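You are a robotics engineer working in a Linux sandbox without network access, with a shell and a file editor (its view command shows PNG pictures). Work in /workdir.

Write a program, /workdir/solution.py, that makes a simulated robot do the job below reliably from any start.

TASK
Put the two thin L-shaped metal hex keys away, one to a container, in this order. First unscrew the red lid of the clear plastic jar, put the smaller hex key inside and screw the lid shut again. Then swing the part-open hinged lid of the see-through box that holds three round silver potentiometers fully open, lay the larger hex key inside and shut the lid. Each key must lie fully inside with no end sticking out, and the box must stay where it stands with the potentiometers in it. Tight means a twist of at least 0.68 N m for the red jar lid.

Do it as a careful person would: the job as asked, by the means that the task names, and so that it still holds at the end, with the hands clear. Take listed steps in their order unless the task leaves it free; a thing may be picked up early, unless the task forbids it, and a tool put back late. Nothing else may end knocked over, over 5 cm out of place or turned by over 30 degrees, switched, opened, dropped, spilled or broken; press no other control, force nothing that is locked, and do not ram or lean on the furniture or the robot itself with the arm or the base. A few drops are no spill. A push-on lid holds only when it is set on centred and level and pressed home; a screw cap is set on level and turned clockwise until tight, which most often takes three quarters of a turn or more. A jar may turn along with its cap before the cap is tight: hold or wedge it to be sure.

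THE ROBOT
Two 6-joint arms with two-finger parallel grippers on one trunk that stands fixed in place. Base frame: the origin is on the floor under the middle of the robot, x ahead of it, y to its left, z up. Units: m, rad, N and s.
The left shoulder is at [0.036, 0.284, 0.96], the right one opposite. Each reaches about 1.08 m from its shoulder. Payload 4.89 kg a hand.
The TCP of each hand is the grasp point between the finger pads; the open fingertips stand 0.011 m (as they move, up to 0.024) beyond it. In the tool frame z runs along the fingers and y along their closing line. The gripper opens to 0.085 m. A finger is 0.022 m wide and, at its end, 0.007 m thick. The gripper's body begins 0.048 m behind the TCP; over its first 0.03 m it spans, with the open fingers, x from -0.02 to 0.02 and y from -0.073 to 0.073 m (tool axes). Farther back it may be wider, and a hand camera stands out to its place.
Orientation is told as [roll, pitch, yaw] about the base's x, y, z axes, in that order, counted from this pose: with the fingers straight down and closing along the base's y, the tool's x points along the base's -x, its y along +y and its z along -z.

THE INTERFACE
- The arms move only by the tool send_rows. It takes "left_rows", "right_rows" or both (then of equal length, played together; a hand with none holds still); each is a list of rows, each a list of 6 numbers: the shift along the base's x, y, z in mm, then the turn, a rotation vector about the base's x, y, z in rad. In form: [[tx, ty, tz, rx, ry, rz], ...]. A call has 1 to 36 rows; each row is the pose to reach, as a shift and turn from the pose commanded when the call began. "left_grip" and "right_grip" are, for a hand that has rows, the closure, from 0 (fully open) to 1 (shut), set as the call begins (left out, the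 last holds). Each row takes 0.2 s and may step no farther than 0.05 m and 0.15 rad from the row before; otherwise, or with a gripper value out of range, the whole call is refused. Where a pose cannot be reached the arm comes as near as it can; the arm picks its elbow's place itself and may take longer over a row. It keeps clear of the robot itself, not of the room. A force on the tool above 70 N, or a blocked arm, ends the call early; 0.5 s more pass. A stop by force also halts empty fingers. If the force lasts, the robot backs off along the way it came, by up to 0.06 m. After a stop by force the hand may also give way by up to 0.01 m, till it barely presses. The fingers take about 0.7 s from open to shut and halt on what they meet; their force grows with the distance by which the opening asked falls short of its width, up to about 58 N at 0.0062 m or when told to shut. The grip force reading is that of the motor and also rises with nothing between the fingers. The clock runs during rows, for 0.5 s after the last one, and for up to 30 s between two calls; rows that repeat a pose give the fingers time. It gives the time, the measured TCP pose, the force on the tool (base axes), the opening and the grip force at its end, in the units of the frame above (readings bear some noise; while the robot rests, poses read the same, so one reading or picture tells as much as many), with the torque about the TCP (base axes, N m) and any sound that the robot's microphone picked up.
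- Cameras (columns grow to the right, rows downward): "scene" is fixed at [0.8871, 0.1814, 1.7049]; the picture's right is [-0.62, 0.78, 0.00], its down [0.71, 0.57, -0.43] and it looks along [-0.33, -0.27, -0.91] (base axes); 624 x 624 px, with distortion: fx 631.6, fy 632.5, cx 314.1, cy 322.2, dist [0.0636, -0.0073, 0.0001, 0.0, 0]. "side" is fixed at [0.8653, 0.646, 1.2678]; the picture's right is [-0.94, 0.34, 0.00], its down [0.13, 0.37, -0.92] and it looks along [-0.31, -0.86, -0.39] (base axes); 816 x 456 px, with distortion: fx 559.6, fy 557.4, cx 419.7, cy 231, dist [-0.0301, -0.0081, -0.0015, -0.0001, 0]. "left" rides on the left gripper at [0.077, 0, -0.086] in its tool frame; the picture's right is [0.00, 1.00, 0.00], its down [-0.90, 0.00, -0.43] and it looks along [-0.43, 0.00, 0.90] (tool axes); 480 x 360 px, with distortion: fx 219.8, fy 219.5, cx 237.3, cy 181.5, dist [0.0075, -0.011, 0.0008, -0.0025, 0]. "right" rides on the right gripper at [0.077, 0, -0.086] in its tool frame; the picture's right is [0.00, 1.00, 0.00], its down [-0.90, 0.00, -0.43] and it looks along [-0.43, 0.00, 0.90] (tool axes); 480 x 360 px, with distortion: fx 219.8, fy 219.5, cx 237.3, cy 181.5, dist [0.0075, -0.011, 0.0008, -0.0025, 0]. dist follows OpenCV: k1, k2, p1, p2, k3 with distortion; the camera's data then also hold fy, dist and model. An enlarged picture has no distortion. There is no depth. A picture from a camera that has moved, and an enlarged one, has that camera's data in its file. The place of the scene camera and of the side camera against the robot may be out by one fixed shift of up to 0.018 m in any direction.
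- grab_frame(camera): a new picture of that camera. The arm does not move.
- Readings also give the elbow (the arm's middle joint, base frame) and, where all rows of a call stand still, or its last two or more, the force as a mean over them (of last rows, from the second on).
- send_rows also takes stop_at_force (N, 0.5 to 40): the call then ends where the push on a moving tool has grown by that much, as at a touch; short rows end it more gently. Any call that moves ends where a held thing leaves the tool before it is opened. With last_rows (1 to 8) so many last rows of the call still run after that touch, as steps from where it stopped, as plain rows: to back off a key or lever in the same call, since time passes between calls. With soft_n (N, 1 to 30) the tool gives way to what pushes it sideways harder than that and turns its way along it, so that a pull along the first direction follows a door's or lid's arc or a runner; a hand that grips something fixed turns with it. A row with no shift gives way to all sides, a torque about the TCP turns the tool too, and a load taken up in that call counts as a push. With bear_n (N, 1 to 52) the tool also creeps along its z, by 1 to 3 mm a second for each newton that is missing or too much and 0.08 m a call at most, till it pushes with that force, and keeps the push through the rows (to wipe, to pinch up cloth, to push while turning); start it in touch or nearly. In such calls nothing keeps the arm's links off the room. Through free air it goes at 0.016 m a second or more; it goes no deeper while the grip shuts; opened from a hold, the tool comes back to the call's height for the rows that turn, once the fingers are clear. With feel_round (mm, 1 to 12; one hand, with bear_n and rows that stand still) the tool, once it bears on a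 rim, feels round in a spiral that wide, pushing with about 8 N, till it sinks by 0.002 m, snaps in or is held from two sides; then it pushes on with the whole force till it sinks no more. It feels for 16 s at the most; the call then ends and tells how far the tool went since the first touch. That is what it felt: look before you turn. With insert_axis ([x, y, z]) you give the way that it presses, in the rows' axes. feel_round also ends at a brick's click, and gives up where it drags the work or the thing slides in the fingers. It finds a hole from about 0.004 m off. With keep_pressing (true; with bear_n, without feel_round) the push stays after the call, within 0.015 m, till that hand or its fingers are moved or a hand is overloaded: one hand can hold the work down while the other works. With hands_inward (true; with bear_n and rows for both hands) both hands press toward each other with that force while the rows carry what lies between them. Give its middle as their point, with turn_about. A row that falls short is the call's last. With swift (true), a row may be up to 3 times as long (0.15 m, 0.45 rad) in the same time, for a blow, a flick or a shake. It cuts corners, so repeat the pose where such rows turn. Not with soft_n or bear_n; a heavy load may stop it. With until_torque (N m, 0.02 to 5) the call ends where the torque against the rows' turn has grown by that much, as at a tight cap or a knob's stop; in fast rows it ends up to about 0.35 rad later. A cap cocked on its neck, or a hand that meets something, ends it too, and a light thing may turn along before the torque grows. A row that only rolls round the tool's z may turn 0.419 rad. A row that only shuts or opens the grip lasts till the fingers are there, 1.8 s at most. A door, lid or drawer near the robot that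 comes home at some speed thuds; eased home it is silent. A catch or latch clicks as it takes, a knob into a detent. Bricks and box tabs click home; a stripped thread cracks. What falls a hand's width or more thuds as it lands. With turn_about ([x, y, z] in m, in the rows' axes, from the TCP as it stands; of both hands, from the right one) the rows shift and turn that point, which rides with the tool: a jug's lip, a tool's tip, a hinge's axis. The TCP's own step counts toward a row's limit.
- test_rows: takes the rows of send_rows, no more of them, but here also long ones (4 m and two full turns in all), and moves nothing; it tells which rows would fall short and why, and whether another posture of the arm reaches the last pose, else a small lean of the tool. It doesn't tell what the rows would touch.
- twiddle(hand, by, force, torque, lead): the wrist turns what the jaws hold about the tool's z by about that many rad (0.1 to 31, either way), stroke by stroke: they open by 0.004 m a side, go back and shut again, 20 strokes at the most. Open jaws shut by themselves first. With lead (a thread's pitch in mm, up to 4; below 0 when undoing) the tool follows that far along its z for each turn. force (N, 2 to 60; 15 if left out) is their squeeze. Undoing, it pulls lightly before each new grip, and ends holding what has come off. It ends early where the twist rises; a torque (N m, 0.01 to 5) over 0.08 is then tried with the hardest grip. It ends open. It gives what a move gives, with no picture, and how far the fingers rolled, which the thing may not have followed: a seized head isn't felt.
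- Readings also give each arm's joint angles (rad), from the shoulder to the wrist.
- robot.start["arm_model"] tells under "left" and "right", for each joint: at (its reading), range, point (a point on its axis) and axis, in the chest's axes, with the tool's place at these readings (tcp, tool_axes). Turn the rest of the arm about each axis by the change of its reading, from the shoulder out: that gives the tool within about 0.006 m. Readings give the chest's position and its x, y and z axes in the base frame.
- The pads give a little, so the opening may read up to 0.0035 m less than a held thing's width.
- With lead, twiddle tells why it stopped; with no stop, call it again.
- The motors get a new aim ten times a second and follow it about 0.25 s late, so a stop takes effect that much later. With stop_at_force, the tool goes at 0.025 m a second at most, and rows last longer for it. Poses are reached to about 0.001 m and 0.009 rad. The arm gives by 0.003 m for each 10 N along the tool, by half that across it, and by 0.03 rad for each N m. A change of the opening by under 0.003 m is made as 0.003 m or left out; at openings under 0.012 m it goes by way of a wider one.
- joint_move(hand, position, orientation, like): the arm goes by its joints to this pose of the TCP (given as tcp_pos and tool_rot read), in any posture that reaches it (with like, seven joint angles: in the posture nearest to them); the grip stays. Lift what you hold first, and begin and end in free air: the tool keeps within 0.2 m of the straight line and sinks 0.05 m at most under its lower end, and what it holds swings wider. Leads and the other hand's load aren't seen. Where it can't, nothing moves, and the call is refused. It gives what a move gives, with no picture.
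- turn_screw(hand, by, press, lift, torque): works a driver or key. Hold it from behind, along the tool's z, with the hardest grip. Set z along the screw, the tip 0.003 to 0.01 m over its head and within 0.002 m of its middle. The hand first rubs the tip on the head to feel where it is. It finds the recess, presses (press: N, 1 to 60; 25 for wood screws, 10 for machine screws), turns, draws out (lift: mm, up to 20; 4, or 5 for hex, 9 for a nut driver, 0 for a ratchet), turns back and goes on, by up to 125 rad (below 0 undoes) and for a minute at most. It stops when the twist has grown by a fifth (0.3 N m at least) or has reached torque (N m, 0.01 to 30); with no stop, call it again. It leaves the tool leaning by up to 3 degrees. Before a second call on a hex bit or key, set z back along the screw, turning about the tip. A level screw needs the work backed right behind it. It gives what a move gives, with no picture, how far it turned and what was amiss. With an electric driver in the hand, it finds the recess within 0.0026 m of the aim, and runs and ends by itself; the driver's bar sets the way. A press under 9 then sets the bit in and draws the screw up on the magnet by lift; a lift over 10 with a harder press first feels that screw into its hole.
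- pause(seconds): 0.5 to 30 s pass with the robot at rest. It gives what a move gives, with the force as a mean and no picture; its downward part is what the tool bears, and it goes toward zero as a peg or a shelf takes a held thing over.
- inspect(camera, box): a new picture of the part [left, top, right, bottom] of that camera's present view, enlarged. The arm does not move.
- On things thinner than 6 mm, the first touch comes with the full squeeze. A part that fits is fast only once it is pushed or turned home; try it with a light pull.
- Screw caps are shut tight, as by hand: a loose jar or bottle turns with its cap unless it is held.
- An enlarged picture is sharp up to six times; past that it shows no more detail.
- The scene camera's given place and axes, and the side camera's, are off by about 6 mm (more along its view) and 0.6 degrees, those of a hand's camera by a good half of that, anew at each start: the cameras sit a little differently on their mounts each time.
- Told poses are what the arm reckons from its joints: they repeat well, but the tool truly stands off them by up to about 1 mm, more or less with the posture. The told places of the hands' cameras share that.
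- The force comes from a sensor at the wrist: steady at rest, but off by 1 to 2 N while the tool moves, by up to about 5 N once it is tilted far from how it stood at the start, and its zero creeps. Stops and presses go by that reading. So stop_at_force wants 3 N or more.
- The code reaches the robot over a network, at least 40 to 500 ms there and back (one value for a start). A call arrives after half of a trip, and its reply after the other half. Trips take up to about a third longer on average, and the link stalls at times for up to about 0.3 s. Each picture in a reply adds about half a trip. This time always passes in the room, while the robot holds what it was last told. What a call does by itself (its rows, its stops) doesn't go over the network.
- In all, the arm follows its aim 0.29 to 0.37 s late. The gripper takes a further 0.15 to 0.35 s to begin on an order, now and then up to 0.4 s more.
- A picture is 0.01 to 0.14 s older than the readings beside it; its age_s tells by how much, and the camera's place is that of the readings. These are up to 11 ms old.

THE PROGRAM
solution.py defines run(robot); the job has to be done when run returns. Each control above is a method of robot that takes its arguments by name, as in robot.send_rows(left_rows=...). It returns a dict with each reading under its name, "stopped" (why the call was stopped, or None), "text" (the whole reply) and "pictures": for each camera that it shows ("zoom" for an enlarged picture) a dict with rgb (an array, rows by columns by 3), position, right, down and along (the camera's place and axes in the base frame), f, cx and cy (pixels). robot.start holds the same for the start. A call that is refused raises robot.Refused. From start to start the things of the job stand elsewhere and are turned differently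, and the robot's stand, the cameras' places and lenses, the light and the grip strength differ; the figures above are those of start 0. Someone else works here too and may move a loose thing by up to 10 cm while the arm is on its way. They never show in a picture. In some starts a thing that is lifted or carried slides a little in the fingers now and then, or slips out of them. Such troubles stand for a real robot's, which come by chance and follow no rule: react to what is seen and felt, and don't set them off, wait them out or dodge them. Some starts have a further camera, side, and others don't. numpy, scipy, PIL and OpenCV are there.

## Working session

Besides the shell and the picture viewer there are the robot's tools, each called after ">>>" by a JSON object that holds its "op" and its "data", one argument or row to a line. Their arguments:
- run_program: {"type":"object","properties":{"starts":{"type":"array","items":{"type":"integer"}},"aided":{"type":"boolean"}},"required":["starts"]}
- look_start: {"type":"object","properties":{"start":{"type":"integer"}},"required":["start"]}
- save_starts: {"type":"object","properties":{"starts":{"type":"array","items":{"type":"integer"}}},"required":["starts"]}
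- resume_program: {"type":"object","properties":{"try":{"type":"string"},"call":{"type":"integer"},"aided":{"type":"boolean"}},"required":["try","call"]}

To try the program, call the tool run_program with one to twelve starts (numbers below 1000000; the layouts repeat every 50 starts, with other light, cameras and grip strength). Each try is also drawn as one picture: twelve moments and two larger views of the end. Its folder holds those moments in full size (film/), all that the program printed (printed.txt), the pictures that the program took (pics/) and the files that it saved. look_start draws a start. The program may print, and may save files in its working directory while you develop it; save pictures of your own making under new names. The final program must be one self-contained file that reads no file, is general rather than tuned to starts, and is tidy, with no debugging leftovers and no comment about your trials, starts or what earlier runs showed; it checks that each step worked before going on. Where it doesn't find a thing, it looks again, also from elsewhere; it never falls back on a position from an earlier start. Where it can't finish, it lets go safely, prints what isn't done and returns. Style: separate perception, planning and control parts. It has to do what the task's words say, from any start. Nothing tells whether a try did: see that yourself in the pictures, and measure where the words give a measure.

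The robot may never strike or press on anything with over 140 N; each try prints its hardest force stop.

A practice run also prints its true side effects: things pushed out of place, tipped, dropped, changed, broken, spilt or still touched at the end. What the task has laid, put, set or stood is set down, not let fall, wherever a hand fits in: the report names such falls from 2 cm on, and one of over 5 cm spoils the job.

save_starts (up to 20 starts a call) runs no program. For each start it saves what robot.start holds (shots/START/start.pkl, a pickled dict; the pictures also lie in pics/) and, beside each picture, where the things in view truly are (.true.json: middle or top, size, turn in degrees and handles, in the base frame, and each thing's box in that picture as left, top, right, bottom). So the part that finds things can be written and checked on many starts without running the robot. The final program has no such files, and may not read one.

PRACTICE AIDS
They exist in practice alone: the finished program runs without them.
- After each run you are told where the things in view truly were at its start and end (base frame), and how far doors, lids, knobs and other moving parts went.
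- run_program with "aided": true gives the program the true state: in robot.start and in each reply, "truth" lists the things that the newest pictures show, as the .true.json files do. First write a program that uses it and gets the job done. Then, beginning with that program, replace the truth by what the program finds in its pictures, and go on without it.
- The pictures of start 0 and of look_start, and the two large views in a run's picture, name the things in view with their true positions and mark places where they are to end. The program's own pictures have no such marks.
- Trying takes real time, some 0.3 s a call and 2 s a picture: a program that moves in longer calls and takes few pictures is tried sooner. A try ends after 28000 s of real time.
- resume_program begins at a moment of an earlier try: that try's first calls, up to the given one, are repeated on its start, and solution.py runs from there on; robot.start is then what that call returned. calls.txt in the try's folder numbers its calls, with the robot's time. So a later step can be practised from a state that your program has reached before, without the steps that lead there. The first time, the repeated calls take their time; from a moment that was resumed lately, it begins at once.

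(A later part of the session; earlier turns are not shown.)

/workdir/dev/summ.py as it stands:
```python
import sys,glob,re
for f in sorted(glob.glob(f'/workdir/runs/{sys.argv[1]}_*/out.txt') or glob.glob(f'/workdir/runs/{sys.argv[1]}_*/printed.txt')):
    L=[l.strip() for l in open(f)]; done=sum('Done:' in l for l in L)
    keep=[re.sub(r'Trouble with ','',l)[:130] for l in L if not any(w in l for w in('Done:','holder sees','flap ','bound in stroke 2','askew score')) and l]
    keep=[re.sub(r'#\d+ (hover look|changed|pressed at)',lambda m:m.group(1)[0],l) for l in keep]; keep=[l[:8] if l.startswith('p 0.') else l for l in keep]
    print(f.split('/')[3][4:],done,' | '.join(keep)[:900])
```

>>> {"op": "run_program", "data": {
  "starts": [79,80,81,82,83,84,85,86,87,88,90,91],
  "aided": true
}}

```text
start 79: the program ran to its end; ended at 601 s after 260 calls; force stops 0; side effects: none; picture: runs/028_start79/film.png
truly, at the start (base frame, m): plastic jar middle [0.82, -0.22, 0.903], turned -90.0 degrees; small hex key middle [0.691, -0.064, 0.862], turned -142.0 degrees; clear box lid middle [0.831, -0.02, 0.922], turned to 49.7 degrees (shut 0.0, open 120.0); large hex key middle [0.8, 0.118, 0.862], turned 69.0 degrees; clear parts box middle [0.82, -0.02, 0.878], turned -90.0 degrees; red jar lid middle [0.82, -0.22, 0.94], turned -90.0 degrees; tape hook middle [0.743, 0.302, 0.872], slid to -0.0 (shut 0.0, open 0.045); long clamp handle middle [0.603, 0.577, 1.015], turned to -100.0 degrees (shut -540.0, open 1440.0); small tape measure middle [0.765, 0.334, 0.873], turned -90.0 degrees; vice jaw middle [0.621, 0.37, 0.812], slid to -0.0 (shut 0.0, open 0.1); long clamp head middle [0.611, 0.57, 0.947], slid to 0.0 (shut -0.04, open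 0.039)
truly, at the end (base frame, m): plastic jar middle [0.821, -0.222, 0.903], turned -92.0 degrees; small hex key middle [0.823, -0.218, 0.866], turned 95.0 degrees; clear box lid middle [0.819, -0.02, 0.898], turned to -0.0 degrees (shut 0.0, open 120.0); large hex key middle [0.817, -0.024, 0.874], turned 118.0 degrees; clear parts box middle [0.82, -0.02, 0.878], turned -90.0 degrees; vice jaw middle [0.621, 0.37, 0.812], slid to -0.0 (shut 0.0, open 0.1); long bar clamp middle [0.586, 0.594, 0.8], turned -90.0 degrees
truly, parts that move: clear box lid turns from 0 (shut) to 120 (open) degrees: 49.7 at the start, -0 to 119.1 on the way, -0 at the end; tape hook slides from 0 (shut) to 45 (open) mm: -0 at the start, -0 to -0 on the way, -0 at the end; long clamp handle turns from -540 (shut) to 1440 (open) degrees: -100 at the start, -100 to -100 on the way, -100 at the end; vice jaw slides from 0 (shut) to 100 (open) mm: -0 at the start, -0 to -0 on the way, -0 at the end; long clamp head slides from -40 (shut) to 39 (open) mm: 0 at the start, 0 to 0 on the way, 0 at the end; long clamp jaw slides from -3 (shut) to 8 (open) mm: -0.5 at the start, -0.5 to -0.5 on the way, -0.5 at the end; potentiometer shaft turns from 0 (shut) to 300 (open) degrees: -0 at the start, -0 to -0 on the way, 0 at the end; potentiometer shaft turns from 0 (shut) to 300 (open) degrees: 0 at the start, 0 to 0 on the way, 0 at the end

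start 80: the program ran to its end; ended at 613 s after 254 calls; force stops 0; side effects: none; picture: runs/028_start80/film.png
truly, at the start (base frame, m): plastic jar middle [0.82, -0.17, 0.903], turned -90.0 degrees; small hex key middle [0.673, 0.045, 0.862], turned -63.0 degrees; clear box lid middle [0.831, 0.03, 0.922], turned to 49.7 degrees (shut 0.0, open 120.0); large hex key middle [0.764, 0.14, 0.862], turned -76.0 degrees; clear parts box middle [0.82, 0.03, 0.878], turned -90.0 degrees; red jar lid middle [0.82, -0.17, 0.94], turned -90.0 degrees
truly, at the end (base frame, m): plastic jar middle [0.82, -0.172, 0.903], turned -92.0 degrees; small hex key middle [0.806, -0.18, 0.866], turned -18.0 degrees; clear box lid middle [0.819, 0.03, 0.898], turned to -0.0 degrees (shut 0.0, open 120.0); large hex key middle [0.808, 0.028, 0.866], turned 116.0 degrees; clear parts box middle [0.82, 0.03, 0.878], turned -90.0 degrees; long clamp handle middle [0.603, 0.627, 1.015], turned to -100.0 degrees (shut -540.0, open 1440.0); long clamp head middle [0.611, 0.62, 0.947], slid to 0.0 (shut -0.04, open 0.039); long clamp jaw middle [0.596, 0.63, 0.911], slid to -0.0005 (shut -0.003, open 0.008); vice jaw middle [0.621, 0.42, 0.812], slid to -0.0 (shut 0.0, open 0.1); tape hook middle [0.743, 0.352, 0.872], slid to -0.0 (shut 0.0, open 0.045)
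truly, parts that move: clear box lid turns from 0 (shut) to 120 (open) degrees: 49.7 at the start, -0 to 120 on the way, -0 at the end; long clamp handle turns from -540 (shut) to 1440 (open) degrees: -100 at the start, -100 to -100 on the way, -100 at the end; long clamp head slides from -40 (shut) to 39 (open) mm: 0 at the start, 0 to 0 on the way, 0 at the end; long clamp jaw slides from -3 (shut) to 8 (open) mm: -0.5 at the start, -0.5 to -0.5 on the way, -0.5 at the end; vice jaw slides from 0 (shut) to 100 (open) mm: -0 at the start, -0 to -0 on the way, -0 at the end; tape hook slides from 0 (shut) to 45 (open) mm: -0 at the start, -0 to -0 on the way, -0 at the end; potentiometer shaft turns from 0 (shut) to 300 (open) degrees: -0 at the start, -0 to -0 on the way, 0 at the end; potentiometer shaft turns from 0 (shut) to 300 (open) degrees: 0 at the start, 0 to 0 on the way, 0 at the end

start 81: the program ran to its end; ended at 546 s after 221 calls; force stops 0; side effects: none; picture: runs/028_start81/film.png
truly, at the start (base frame, m): plastic jar middle [0.82, -0.17, 0.903], turned -90.0 degrees; small hex key middle [0.71, -0.048, 0.862], turned -145.0 degrees; clear box lid middle [0.831, 0.03, 0.922], turned to 49.7 degrees (shut 0.0, open 120.0); large hex key middle [0.725, 0.025, 0.862], turned 37.0 degrees; clear parts box middle [0.82, 0.03, 0.878], turned -90.0 degrees; red jar lid middle [0.82, -0.17, 0.94], turned -90.0 degrees
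truly, at the end (base frame, m): plastic jar middle [0.82, -0.171, 0.903], turned -92.0 degrees; small hex key middle [0.821, -0.175, 0.866], turned 71.0 degrees; clear box lid middle [0.819, 0.03, 0.898], turned to -0.0 degrees (shut 0.0, open 120.0); large hex key middle [0.815, 0.026, 0.874], turned 112.0 degrees; clear parts box middle [0.82, 0.03, 0.878], turned -90.0 degrees; vice jaw middle [0.621, 0.42, 0.812], slid to -0.0 (shut 0.0, open 0.1)
truly, parts that move: clear box lid turns from 0 (shut) to 120 (open) degrees: 49.7 at the start, -0 to 119.3 on the way, -0 at the end; long clamp handle turns from -540 (shut) to 1440 (open) degrees: -100 at the start, -100 to -100 on the way, -100 at the end; long clamp head slides from -40 (shut) to 39 (open) mm: 0 at the start, 0 to 0 on the way, 0 at the end; long clamp jaw slides from -3 (shut) to 8 (open) mm: -0.5 at the start, -0.5 to -0.5 on the way, -0.5 at the end; vice jaw slides from 0 (shut) to 100 (open) mm: -0 at the start, -0 to -0 on the way, -0 at the end; potentiometer shaft turns from 0 (shut) to 300 (open) degrees: -0 at the start, -0 to -0 on the way, 0 at the end; potentiometer shaft turns from 0 (shut) to 300 (open) degrees: 0 at the start, 0 to 0 on the way, 0 at the end; potentiometer shaft turns from 0 (shut) to 300 (open) degrees: -0 at the start, -0 to -0 on the way, 0 at the end

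start 82: the program ran to its end; ended at 1474 s after 630 calls; force stops 0; side effects: none; picture: runs/028_start82/film.png
truly, at the start (base frame, m): plastic jar middle [0.77, -0.17, 0.903], turned -90.0 degrees; small hex key middle [0.761, -0.07, 0.862], turned 111.0 degrees; clear box lid middle [0.781, 0.03, 0.922], turned to 49.7 degrees (shut 0.0, open 120.0); large hex key middle [0.628, 0.191, 0.862], turned -95.0 degrees; clear parts box middle [0.77, 0.03, 0.878], turned -90.0 degrees; red jar lid middle [0.77, -0.17, 0.94], turned -90.0 degrees; tape hook middle [0.693, 0.352, 0.872], slid to -0.0 (shut 0.0, open 0.045); small tape measure middle [0.715, 0.384, 0.873], turned -90.0 degrees; potentiometer shaft middle [0.773, 0.0, 0.887], turned to -0.0 degrees (shut 0.0, open 300.0); long clamp handle middle [0.553, 0.627, 1.015], turned to -100.0 degrees (shut -540.0, open 1440.0); vice jaw middle [0.571, 0.42, 0.812], slid to -0.0 (shut 0.0, open 0.1); volume potentiometer middle [0.77, -0.001, 0.873], turned -74.0 degrees; potentiometer shaft middle [0.773, 0.031, 0.887], turned to 0.0 degrees (shut 0.0, open 300.0)
truly, at the end (base frame, m): plastic jar middle [0.77, -0.17, 0.903], turned -92.0 degrees; small hex key middle [0.778, -0.186, 0.866], turned 84.0 degrees; clear box lid middle [0.769, 0.03, 0.898], turned to -0.0 degrees (shut 0.0, open 120.0); large hex key middle [0.768, 0.024, 0.874], turned 109.0 degrees; clear parts box middle [0.77, 0.03, 0.878], turned -90.0 degrees; vice jaw middle [0.571, 0.42, 0.812], slid to -0.0 (shut 0.0, open 0.1); tape hook middle [0.693, 0.352, 0.872], slid to -0.0 (shut 0.0, open 0.045); small tape measure middle [0.715, 0.384, 0.873], turned -90.0 degrees; long bar clamp middle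 [0.536, 0.644, 0.8], turned -90.0 degrees
truly, parts that move: clear box lid turns from 0 (shut) to 120 (open) degrees: 49.7 at the start, -0 to 120 on the way, -0 at the end; tape hook slides from 0 (shut) to 45 (open) mm: -0 at the start, -0 to -0 on the way, -0 at the end; potentiometer shaft turns from 0 (shut) to 300 (open) degrees: -0 at the start, -0 to -0 on the way, 0 at the end; long clamp handle turns from -540 (shut) to 1440 (open) degrees: -100 at the start, -100 to -100 on the way, -100 at the end; vice jaw slides from 0 (shut) to 100 (open) mm: -0 at the start, -0 to -0 on the way, -0 at the end; potentiometer shaft turns from 0 (shut) to 300 (open) degrees: 0 at the start, 0 to 0 on the way, 0 at the end; long clamp head slides from -40 (shut) to 39 (open) mm: 0 at the start, 0 to 0 on the way, 0 at the end; long clamp jaw slides from -3 (shut) to 8 (open) mm: -0.5 at the start, -0.5 to -0.5 on the way, -0.5 at the end

start 83: the program ran to its end; ended at 582 s after 232 calls; force stops 0; side effects: none; picture: runs/028_start83/film.png
truly, at the start (base frame, m): plastic jar middle [0.82, -0.17, 0.903], turned -90.0 degrees; small hex key middle [0.913, -0.121, 0.862], turned -52.0 degrees; clear box lid middle [0.831, 0.03, 0.922], turned to 49.7 degrees (shut 0.0, open 120.0); large hex key middle [0.857, 0.158, 0.862], turned -170.0 degrees; clear parts box middle [0.82, 0.03, 0.878], turned -90.0 degrees; tape hook middle [0.743, 0.352, 0.872], slid to -0.0 (shut 0.0, open 0.045); long clamp handle middle [0.603, 0.627, 1.015], turned to -100.0 degrees (shut -540.0, open 1440.0)
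truly, at the end (base frame, m): plastic jar middle [0.82, -0.171, 0.903], turned -92.0 degrees; small hex key middle [0.803, -0.163, 0.866], turned -54.0 degrees; clear box lid middle [0.819, 0.03, 0.898], turned to -0.0 degrees (shut 0.0, open 120.0); large hex key middle [0.817, 0.026, 0.874], turned 119.0 degrees; clear parts box middle [0.82, 0.03, 0.878], turned -90.0 degrees; vice jaw middle [0.621, 0.42, 0.812], slid to -0.0 (shut 0.0, open 0.1); tape hook middle [0.743, 0.352, 0.872], slid to -0.0 (shut 0.0, open 0.045)
truly, parts that move: clear box lid turns from 0 (shut) to 120 (open) degrees: 49.7 at the start, -0 to 120 on the way, -0 at the end; tape hook slides from 0 (shut) to 45 (open) mm: -0 at the start, -0 to -0 on the way, -0 at the end; long clamp handle turns from -540 (shut) to 1440 (open) degrees: -100 at the start, -100 to -100 on the way, -100 at the end; long clamp head slides from -40 (shut) to 39 (open) mm: 0 at the start, 0 to 0 on the way, 0 at the end; long clamp jaw slides from -3 (shut) to 8 (open) mm: -0.5 at the start, -0.5 to -0.5 on the way, -0.5 at the end; vice jaw slides from 0 (shut) to 100 (open) mm: -0 at the start, -0 to -0 on the way, -0 at the end; potentiometer shaft turns from 0 (shut) to 300 (open) degrees: -0 at the start, -0 to -0 on the way, 0 at the end; potentiometer shaft turns from 0 (shut) to 300 (open) degrees: 0 at the start, 0 to 0 on the way, 0 at the end

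start 84: the program ran to its end; ended at 565 s after 220 calls; force stops 0; side effects: none; picture: runs/028_start84/film.png
truly, at the start (base frame, m): plastic jar middle [0.82, -0.12, 0.903], turned -90.0 degrees; small hex key middle [0.813, -0.212, 0.862], turned -61.0 degrees; clear box lid middle [0.831, 0.08, 0.922], turned to 49.7 degrees (shut 0.0, open 120.0); large hex key middle [0.675, 0.151, 0.862], turned 108.0 degrees; clear parts box middle [0.82, 0.08, 0.878], turned -90.0 degrees
truly, at the end (base frame, m): plastic jar middle [0.819, -0.119, 0.903], turned -91.0 degrees; small hex key middle [0.832, -0.12, 0.866], turned -174.0 degrees; clear box lid middle [0.819, 0.08, 0.898], turned to -0.0 degrees (shut 0.0, open 120.0); large hex key middle [0.82, 0.075, 0.874], turned 124.0 degrees; clear parts box middle [0.82, 0.08, 0.878], turned -90.0 degrees; long clamp handle middle [0.603, 0.677, 1.015], turned to -100.0 degrees (shut -540.0, open 1440.0); long clamp head middle [0.611, 0.67, 0.947], slid to 0.0 (shut -0.04, open 0.039); long clamp jaw middle [0.596, 0.681, 0.911], slid to -0.0005 (shut -0.003, open 0.008); vice jaw middle [0.621, 0.47, 0.812], slid to -0.0 (shut 0.0, open 0.1); tape hook middle [0.743, 0.403, 0.872], slid to -0.0 (shut 0.0, open 0.045)
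truly, parts that move: clear box lid turns from 0 (shut) to 120 (open) degrees: 49.7 at the start, -0 to 120 on the way, -0 at the end; long clamp handle turns from -540 (shut) to 1440 (open) degrees: -100 at the start, -100 to -100 on the way, -100 at the end; long clamp head slides from -40 (shut) to 39 (open) mm: 0 at the start, 0 to 0 on the way, 0 at the end; long clamp jaw slides from -3 (shut) to 8 (open) mm: -0.5 at the start, -0.5 to -0.5 on the way, -0.5 at the end; vice jaw slides from 0 (shut) to 100 (open) mm: -0 at the start, -0 to -0 on the way, -0 at the end; tape hook slides from 0 (shut) to 45 (open) mm: -0 at the start, -0 to -0 on the way, -0 at the end; potentiometer shaft turns from 0 (shut) to 300 (open) degrees: -0 at the start, -0 to -0 on the way, 0 at the end; potentiometer shaft turns from 0 (shut) to 300 (open) degrees: 0 at the start, 0 to 0 on the way, 0 at the end

start 85: the program ran to its end; ended at 646 s after 264 calls; force stops 0; side effects: none; picture: runs/028_start85/film.png
truly, at the start (base frame, m): plastic jar middle [0.82, -0.17, 0.903], turned -90.0 degrees; small hex key middle [0.92, -0.089, 0.862], turned 81.0 degrees; clear box lid middle [0.831, 0.03, 0.922], turned to 49.7 degrees (shut 0.0, open 120.0); large hex key middle [0.827, 0.177, 0.862], turned -23.0 degrees; clear parts box middle [0.82, 0.03, 0.878], turned -90.0 degrees; red jar lid middle [0.82, -0.17, 0.94], turned -90.0 degrees
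truly, at the end (base frame, m): plastic jar middle [0.82, -0.173, 0.903], turned -93.0 degrees; small hex key middle [0.834, -0.166, 0.866], turned 58.0 degrees; clear box lid middle [0.819, 0.03, 0.898], turned to -0.0 degrees (shut 0.0, open 120.0); large hex key middle [0.817, 0.024, 0.877], turned 107.0 degrees; clear parts box middle [0.82, 0.03, 0.878], turned -90.0 degrees; long clamp handle middle [0.603, 0.627, 1.015], turned to -100.0 degrees (shut -540.0, open 1440.0); long clamp head middle [0.611, 0.62, 0.947], slid to 0.0 (shut -0.04, open 0.039); long clamp jaw middle [0.596, 0.63, 0.911], slid to -0.0005 (shut -0.003, open 0.008); vice jaw middle [0.621, 0.42, 0.812], slid to -0.0 (shut 0.0, open 0.1); long bass pickup middle [0.448, 0.816, 0.929], turned -90.0 degrees; black bass bridge middle [0.396, 0.778, 0.915], turned -87.0 degrees
truly, parts that move: clear box lid turns from 0 (shut) to 120 (open) degrees: 49.7 at the start, -0 to 120 on the way, -0 at the end; long clamp handle turns from -540 (shut) to 1440 (open) degrees: -100 at the start, -100 to -100 on the way, -100 at the end; long clamp head slides from -40 (shut) to 39 (open) mm: 0 at the start, 0 to 0 on the way, 0 at the end; long clamp jaw slides from -3 (shut) to 8 (open) mm: -0.5 at the start, -0.5 to -0.5 on the way, -0.5 at the end; vice jaw slides from 0 (shut) to 100 (open) mm: -0 at the start, -0 to -0 on the way, -0 at the end; potentiometer shaft turns from 0 (shut) to 300 (open) degrees: -0 at the start, -0 to -0 on the way, 0 at the end; potentiometer shaft turns from 0 (shut) to 300 (open) degrees: 0 at the start, 0 to 0 on the way, 0 at the end; potentiometer shaft turns from 0 (shut) to 300 (open) degrees: -0 at the start, -0 to -0 on the way, 0 at the end

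start 86: the program ran to its end; ended at 619 s after 271 calls; force stops 0; side effects: none; picture: runs/028_start86/film.png
truly, at the start (base frame, m): plastic jar middle [0.77, -0.17, 0.903], turned -90.0 degrees; small hex key middle [0.854, -0.043, 0.862], turned 0.0 degrees; clear box lid middle [0.781, 0.03, 0.922], turned to 49.7 degrees (shut 0.0, open 120.0); large hex key middle [0.679, -0.03, 0.862], turned -127.0 degrees; clear parts box middle [0.77, 0.03, 0.878], turned -90.0 degrees; red jar lid middle [0.77, -0.17, 0.94], turned -90.0 degrees
truly, at the end (base frame, m): plastic jar middle [0.77, -0.17, 0.903], turned -92.0 degrees; small hex key middle [0.75, -0.17, 0.866], turned -43.0 degrees; clear box lid middle [0.769, 0.03, 0.898], turned to -0.0 degrees (shut 0.0, open 120.0); large hex key middle [0.765, 0.028, 0.877], turned 122.0 degrees; clear parts box middle [0.77, 0.03, 0.878], turned -90.0 degrees; vice jaw middle [0.571, 0.42, 0.812], slid to -0.0 (shut 0.0, open 0.1); tape hook middle [0.693, 0.352, 0.872], slid to -0.0 (shut 0.0, open 0.045); small tape measure middle [0.715, 0.384, 0.873], turned -90.0 degrees
truly, parts that move: clear box lid turns from 0 (shut) to 120 (open) degrees: 49.7 at the start, -0 to 118.7 on the way, -0 at the end; long clamp handle turns from -540 (shut) to 1440 (open) degrees: -100 at the start, -100 to -100 on the way, -100 at the end; long clamp head slides from -40 (shut) to 39 (open) mm: 0 at the start, 0 to 0 on the way, 0 at the end; long clamp jaw slides from -3 (shut) to 8 (open) mm: -0.5 at the start, -0.5 to -0.5 on the way, -0.5 at the end; vice jaw slides from 0 (shut) to 100 (open) mm: -0 at the start, -0 to -0 on the way, -0 at the end; tape hook slides from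 0 (shut) to 45 (open) mm: -0 at the start, -0 to -0 on the way, -0 at the end; potentiometer shaft turns from 0 (shut) to 300 (open) degrees: -0 at the start, -0 to -0 on the way, 0 at the end; potentiometer shaft turns from 0 (shut) to 300 (open) degrees: 0 at the start, 0 to 0 on the way, 0 at the end

start 87: the program ran to its end; ended at 561 s after 244 calls; force stops 0; side effects: none; picture: runs/028_start87/film.png
truly, at the start (base frame, m): plastic jar middle [0.82, -0.17, 0.903], turned -90.0 degrees; small hex key middle [0.898, -0.069, 0.862], turned 50.0 degrees; clear box lid middle [0.831, 0.03, 0.922], turned to 49.7 degrees (shut 0.0, open 120.0); large hex key middle [0.847, 0.22, 0.862], turned -165.0 degrees; clear parts box middle [0.82, 0.03, 0.878], turned -90.0 degrees; red jar lid middle [0.82, -0.17, 0.94], turned -90.0 degrees; tape hook middle [0.743, 0.353, 0.872], slid to -0.0 (shut 0.0, open 0.045); small tape measure middle [0.765, 0.384, 0.873], turned -90.0 degrees; vice jaw middle [0.621, 0.42, 0.812], slid to -0.0 (shut 0.0, open 0.1); potentiometer shaft middle [0.823, 0.0, 0.887], turned to -0.0 degrees (shut 0.0, open 300.0)
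truly, at the end (base frame, m): plastic jar middle [0.82, -0.173, 0.903], turned -94.0 degrees; small hex key middle [0.816, -0.17, 0.866], turned 22.0 degrees; clear box lid middle [0.819, 0.03, 0.898], turned to -0.0 degrees (shut 0.0, open 120.0); large hex key middle [0.817, 0.03, 0.877], turned 124.0 degrees; clear parts box middle [0.82, 0.03, 0.878], turned -90.0 degrees; vice jaw middle [0.621, 0.42, 0.812], slid to -0.0 (shut 0.0, open 0.1)
truly, parts that move: clear box lid turns from 0 (shut) to 120 (open) degrees: 49.7 at the start, -0 to 120 on the way, -0 at the end; tape hook slides from 0 (shut) to 45 (open) mm: -0 at the start, -0 to -0 on the way, -0 at the end; vice jaw slides from 0 (shut) to 100 (open) mm: -0 at the start, -0 to -0 on the way, -0 at the end; potentiometer shaft turns from 0 (shut) to 300 (open) degrees: -0 at the start, -0 to -0 on the way, -0 at the end; long clamp head slides from -40 (shut) to 39 (open) mm: 0 at the start, 0 to 0 on the way, 0 at the end; long clamp jaw slides from -3 (shut) to 8 (open) mm: -0.5 at the start, -0.5 to -0.5 on the way, -0.5 at the end; potentiometer shaft turns from 0 (shut) to 300 (open) degrees: -0 at the start, -0 to -0 on the way, 0 at the end; potentiometer shaft turns from 0 (shut) to 300 (open) degrees: 0 at the start, 0 to 0 on the way, 0 at the end

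start 88: the program ran to its end; ended at 1659 s after 764 calls; force stops 0; side effects: none; picture: runs/028_start88/film.png
truly, at the start (base frame, m): plastic jar middle [0.82, -0.22, 0.903], turned -90.0 degrees; small hex key middle [0.683, 0.005, 0.862], turned -24.0 degrees; clear box lid middle [0.831, -0.02, 0.922], turned to 49.7 degrees (shut 0.0, open 120.0); large hex key middle [0.688, -0.072, 0.862], turned 95.0 degrees; clear parts box middle [0.82, -0.02, 0.878], turned -90.0 degrees; red jar lid middle [0.82, -0.22, 0.94], turned -90.0 degrees
truly, at the end (base frame, m): plastic jar middle [0.821, -0.221, 0.903], turned -92.0 degrees; small hex key middle [0.814, -0.233, 0.866], turned -162.0 degrees; clear box lid middle [0.868, -0.02, 0.925], turned to 120.0 degrees (shut 0.0, open 120.0); large hex key middle [0.779, -0.021, 0.871], turned 75.0 degrees; clear parts box middle [0.82, -0.02, 0.878], turned -90.0 degrees; long clamp handle middle [0.603, 0.577, 1.015], turned to -100.0 degrees (shut -540.0, open 1440.0); long clamp head middle [0.611, 0.57, 0.947], slid to 0.0 (shut -0.04, open 0.039); long clamp jaw middle [0.596, 0.58, 0.911], slid to -0.0005 (shut -0.003, open 0.008); long bass pickup middle [0.448, 0.766, 0.929], turned -90.0 degrees; black bass bridge middle [0.396, 0.728, 0.915], turned -87.0 degrees; vice jaw middle [0.621, 0.37, 0.812], slid to -0.0 (shut 0.0, open 0.1); long bar clamp middle [0.586, 0.594, 0.8], turned -90.0 degrees; oak routing template middle [0.547, 0.768, 0.912], turned -90.0 degrees; bass guitar body middle [0.555, 0.729, 0.893], turned -90.0 degrees
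truly, parts that move: clear box lid turns from 0 (shut) to 120 (open) degrees: 49.7 at the start, 49.7 to 120 on the way, 120 at the end; long clamp handle turns from -540 (shut) to 1440 (open) degrees: -100 at the start, -100 to -100 on the way, -100 at the end; long clamp head slides from -40 (shut) to 39 (open) mm: 0 at the start, 0 to 0 on the way, 0 at the end; long clamp jaw slides from -3 (shut) to 8 (open) mm: -0.5 at the start, -0.5 to -0.5 on the way, -0.5 at the end; vice jaw slides from 0 (shut) to 100 (open) mm: -0 at the start, -0 to -0 on the way, -0 at the end; potentiometer shaft turns from 0 (shut) to 300 (open) degrees: -0 at the start, -0 to -0 on the way, 0 at the end; tape hook slides from 0 (shut) to 45 (open) mm: -0 at the start, -0 to -0 on the way, -0 at the end; potentiometer shaft turns from 0 (shut) to 300 (open) degrees: 0 at the start, 0 to 0 on the way, 0 at the end

start 90: the program ran to its end; ended at 525 s after 224 calls; force stops 0; side effects: none; picture: runs/028_start90/film.png
truly, at the start (base frame, m): plastic jar middle [0.82, -0.17, 0.903], turned -90.0 degrees; small hex key middle [0.729, -0.23, 0.862], turned -44.0 degrees; clear box lid middle [0.831, 0.03, 0.922], turned to 49.7 degrees (shut 0.0, open 120.0); large hex key middle [0.859, 0.19, 0.862], turned -36.0 degrees; clear parts box middle [0.82, 0.03, 0.878], turned -90.0 degrees; red jar lid middle [0.82, -0.17, 0.94], turned -90.0 degrees
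truly, at the end (base frame, m): plastic jar middle [0.82, -0.172, 0.903], turned -91.0 degrees; small hex key middle [0.821, -0.178, 0.866], turned 0.0 degrees; clear box lid middle [0.819, 0.03, 0.898], turned to -0.0 degrees (shut 0.0, open 120.0); large hex key middle [0.822, 0.023, 0.874], turned 121.0 degrees; clear parts box middle [0.82, 0.03, 0.878], turned -90.0 degrees; vice jaw middle [0.621, 0.42, 0.812], slid to -0.0 (shut 0.0, open 0.1)
truly, parts that move: clear box lid turns from 0 (shut) to 120 (open) degrees: 49.7 at the start, -0 to 120 on the way, -0 at the end; long clamp handle turns from -540 (shut) to 1440 (open) degrees: -100 at the start, -100 to -100 on the way, -100 at the end; long clamp head slides from -40 (shut) to 39 (open) mm: 0 at the start, 0 to 0 on the way, 0 at the end; long clamp jaw slides from -3 (shut) to 8 (open) mm: -0.5 at the start, -0.5 to -0.5 on the way, -0.5 at the end; vice jaw slides from 0 (shut) to 100 (open) mm: -0 at the start, -0 to -0 on the way, -0 at the end; potentiometer shaft turns from 0 (shut) to 300 (open) degrees: -0 at the start, -0 to -0 on the way, 0 at the end; potentiometer shaft turns from 0 (shut) to 300 (open) degrees: 0 at the start, 0 to 0 on the way, 0 at the end; potentiometer shaft turns from 0 (shut) to 300 (open) degrees: -0 at the start, -0 to -0 on the way, 0 at the end

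start 91: the program ran to its end; ended at 596 s after 238 calls; force stops 0; side effects: none; picture: runs/028_start91/film.png
truly, at the start (base frame, m): plastic jar middle [0.82, -0.17, 0.903], turned -90.0 degrees; small hex key middle [0.73, 0.114, 0.862], turned 53.0 degrees; clear box lid middle [0.831, 0.03, 0.922], turned to 49.7 degrees (shut 0.0, open 120.0); large hex key middle [0.827, 0.15, 0.862], turned 117.0 degrees; clear parts box middle [0.82, 0.03, 0.878], turned -90.0 degrees; tape hook middle [0.743, 0.353, 0.872], slid to -0.0 (shut 0.0, open 0.045); small tape measure middle [0.765, 0.384, 0.873], turned -90.0 degrees; potentiometer shaft middle [0.823, 0.062, 0.887], turned to -0.0 degrees (shut 0.0, open 300.0); vice jaw middle [0.621, 0.42, 0.812], slid to -0.0 (shut 0.0, open 0.1)
truly, at the end (base frame, m): plastic jar middle [0.82, -0.172, 0.903], turned -93.0 degrees; small hex key middle [0.834, -0.182, 0.866], turned 112.0 degrees; clear box lid middle [0.819, 0.03, 0.898], turned to -0.0 degrees (shut 0.0, open 120.0); large hex key middle [0.821, 0.024, 0.874], turned 118.0 degrees; clear parts box middle [0.82, 0.03, 0.878], turned -90.0 degrees; long clamp handle middle [0.603, 0.627, 1.015], turned to -100.0 degrees (shut -540.0, open 1440.0); long clamp head middle [0.611, 0.62, 0.947], slid to 0.0 (shut -0.04, open 0.039); long clamp jaw middle [0.596, 0.631, 0.911], slid to -0.0005 (shut -0.003, open 0.008); vice jaw middle [0.621, 0.42, 0.812], slid to -0.0 (shut 0.0, open 0.1); long bass pickup middle [0.447, 0.816, 0.929], turned -90.0 degrees; black bass bridge middle [0.396, 0.778, 0.915], turned -87.0 degrees
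truly, parts that move: clear box lid turns from 0 (shut) to 120 (open) degrees: 49.7 at the start, -0 to 119.7 on the way, -0 at the end; tape hook slides from 0 (shut) to 45 (open) mm: -0 at the start, -0 to -0 on the way, -0 at the end; potentiometer shaft turns from 0 (shut) to 300 (open) degrees: -0 at the start, -0 to -0 on the way, -0 at the end; vice jaw slides from 0 (shut) to 100 (open) mm: -0 at the start, -0 to -0 on the way, -0 at the end; long clamp handle turns from -540 (shut) to 1440 (open) degrees: -100 at the start, -100 to -100 on the way, -100 at the end; long clamp head slides from -40 (shut) to 39 (open) mm: 0 at the start, 0 to 0 on the way, 0 at the end; long clamp jaw slides from -3 (shut) to 8 (open) mm: -0.5 at the start, -0.5 to -0.5 on the way, -0.5 at the end; potentiometer shaft turns from 0 (shut) to 300 (open) degrees: -0 at the start, -0 to -0 on the way, 0 at the end
```

```bash
cd /workdir; python dev/summ.py 028 | grep -v "start82\|start88"; echo; grep -v "holder\|flap \|askew score" runs/028_start82/out.txt | cut -c1-150 | head -50; echo; grep -v "holder\|flap " runs/028_start88/out.txt | cut -c1-150 | head -40
```

```text
start79 8 h 0.7 2.03 | #109 "put the small key into the jar": the right hand did not get to [ 0.785 -0.383  0.917]: stopped in row 1 (right hand): the he | h 2.1 3.15 | c 488 | h None 3.13 | c 571 | p 0.0394
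start80 8 h 1.4 2.13 | c 406 | h 3.4 2.04 | #204 "lay the large key into the box": the large hex key is not in the left hand. | h 4.0 2.04 | #225 "lay the large key into the box": the left hand did not get to [0.809 0.028 0.929]: stopped in row 13 (left hand): the held t | #241 askew large hex key [0.8137, 0.0302, 0.8599] 0.061 [0.806 0.033 0.872] | c 652 | p 0.0404
start81 8 h 1.4 2.08 | c 500 | h 1.0 2.04 | c 616 | p 0.0378
start83 8 h None 3.25 | c 469 | h 1.8 2.49 | c 458 | p 0.0388
start84 8 h 3.0 2.16 | c 401 | h 0.5 1.84 | c 390 | p 0.0389
start85 8 h 1.7 4.42 | #123 "put the small key into the jar": the right hand did not get to [ 0.813 -0.182  1.   ]: stopped in row 8 (right hand): the he | h 1.9 2.38 | c 404 | h 3.2 2.13 | c 568 | p 0.0390
start86 8 h 7.3 2.35 | c 461 | h 2.4 1.97 | c 400 | p 0.0379
start87 8 h None 3.72 | c 440 | h 2.3 2.13 | c 491 | p 0.0385
start90 8 h 2.4 2.84 | c 424 | h 2.8 2.18 | c 355 | p 0.0404
start91 8 h 7.1 2.29 | c 457 | h 1.7 2.12 | c 440 | p 0.0382

#43 Done: find the things.
#89 Done: open the jar.
#101 hover look None 2.12
#113 askew small hex key [0.8309, 0.4363, 0.8605] 0.061 [0.832 0.489 0.866]
#113 Trouble with "put the small key into the jar": the small hex key does not lie as it seemed to.
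#131 askew small hex key [0.8321, 0.4892, 0.8605] 0.061 [0.888 0.483 0.872]
#153 askew small hex key [0.8884, 0.4828, 0.8605] 0.061 [0.898 0.515 0.877]
#155 clearing False False True True
#179 askew small hex key [0.8863, 0.5218, 0.8605] 0.061 [0.899 0.524 0.876]
#181 clearing False False True True
#205 askew small hex key [0.8922, 0.5361, 0.8605] 0.061 [0.898 0.524 0.878]
#207 clearing False False True True
#225 hover look 0.9 2.51
#231 Trouble with "put the small key into the jar": the left hand did not get hold of the small hex key.
#246 askew small hex key [0.8853, 0.5644, 0.8605] 0.061 [0.9   0.522 0.875]
#262 hover look None 2.19
#279 askew small hex key [0.8671, 0.5135, 0.8605] 0.061 [0.9   0.52  0.877]
#286 Trouble with "put the small key into the jar": the small hex key does not lie as it seemed to.
#298 askew small hex key [0.8304, 0.4358, 0.8605] 0.061 [0.832 0.489 0.866]
#320 askew small hex key [0.832, 0.4887, 0.8605] 0.061 [0.89  0.479 0.869]
#322 clearing False False True True
#346 askew small hex key [0.8854, 0.5642, 0.8605] 0.061 [0.901 0.521 0.873]
#353 hover look 1.8 2.55
#359 Trouble with "put the small key into the jar": the left hand did not get hold of the small hex key.
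#377 askew small hex key [0.8672, 0.5137, 0.8605] 0.061 [0.899 0.524 0.876]
#398 askew small hex key [0.8672, 0.5137, 0.8605] 0.061 [0.899 0.524 0.876]
#410 hover look None 2.11
#427 askew small hex key [0.8293, 0.4365, 0.8605] 0.061 [0.832 0.489 0.866]
#427 Trouble with "put the small key into the jar": the small hex key does not lie as it seemed to.
#445 askew small hex key [0.8315, 0.4889, 0.8605] 0.061 [0.889 0.482 0.87 ]
#467 askew small hex key [0.8892, 0.4818, 0.8605] 0.061 [0.898 0.514 0.878]
#469 clearing False False True True
#493 askew small hex key [0.8857, 0.5209, 0.8605] 0.061 [0.898 0.523 0.877]
#507 hover look 3.2 2.13
#536 changed 446
#536 Done: put the small key into the jar.
#571 bound in stroke 2
#588 Done: screw the jar shut.
#597 Done: open the box.
#605 hover look 3.2 1.75
#619 changed 569
#619 Done: lay the large key into the box.
#625 pressed at 0.03890152818282544
#628 Done: shut the box.
#630 Done: draw the hands back.

#41 Done: find the things.
#87 Done: open the jar.
#98 hover look 4.2 2.11
#105 Trouble with "put the small key into the jar": the right hand did not get to [ 0.761 -0.382  0.918]: stopped in row 14 (right hand): the held thi
#123 hover look None 5.91
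#140 Trouble with "put the small key into the jar": the right hand did not get to [ 0.756 -0.377  0.92 ]: stopped in row 10 (right hand): the held thi
#158 hover look 1.9 2.39
#164 Trouble with "put the small key into the jar": the small hex key is not in the right hand.
#180 hover look 2.0 2.24
#201 Trouble with "put the small key into the jar": the right hand did not get to [ 0.832 -0.222  1.001]: stopped in row 22 (right hand): the held thi
#220 hover look 0.9 2.35
#248 changed 357
#248 Done: put the small key into the jar.
#283 bound in stroke 2
#300 Done: screw the jar shut.
#313 Done: open the box.
#322 hover look 2.7 1.94
#329 Trouble with "lay the large key into the box": the right hand did not get to [ 0.81  -0.024  0.93 ]: stopped in row 17 (right hand): the held thi
#345 clearing False False False False
#345 Trouble with "lay the large key into the box": no hand gets at the large hex key.
#361 askew score 0.43
#361 askew large hex key [0.9693, -0.04, 0.8606] 0.061 [0.975 0.017 0.881]
#376 askew score 0.5
#376 askew large hex key [0.9686, -0.041, 0.8606] 0.061 [0.99  0.014 0.884]
#378 clearing False False False False
#378 Trouble with "lay the large key into the box": no hand gets at the large hex key.
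#400 askew score 0.49
#400 askew large hex key [0.9902, 0.0144, 0.8606] 0.061 [0.999 0.022 0.888]
#415 askew score 0.38
#415 askew large hex key [0.9693, -0.0399, 0.8606] 0.061 [0.982 0.015 0.883]
#417 clearing False False False False
#417 Trouble with "lay the large key into the box": no hand gets at the large hex key.
#433 askew score 0.42
#433 askew large hex key [0.9691, -0.0397, 0.8606] 0.061 [0.983 0.011 0.889]
#456 askew score 0.49
#456 askew large hex key [0.9829, 0.0114, 0.8606] 0.061 [0.978 0.015 0.883]
#458 clearing False False False False
#458 Trouble with "lay the large key into the box": no hand gets at the large hex key.
#472 askew score 0.48
#472 askew large hex key [0.9687, -0.0403, 0.8606] 0.061 [0.99  0.015 0.882]
```

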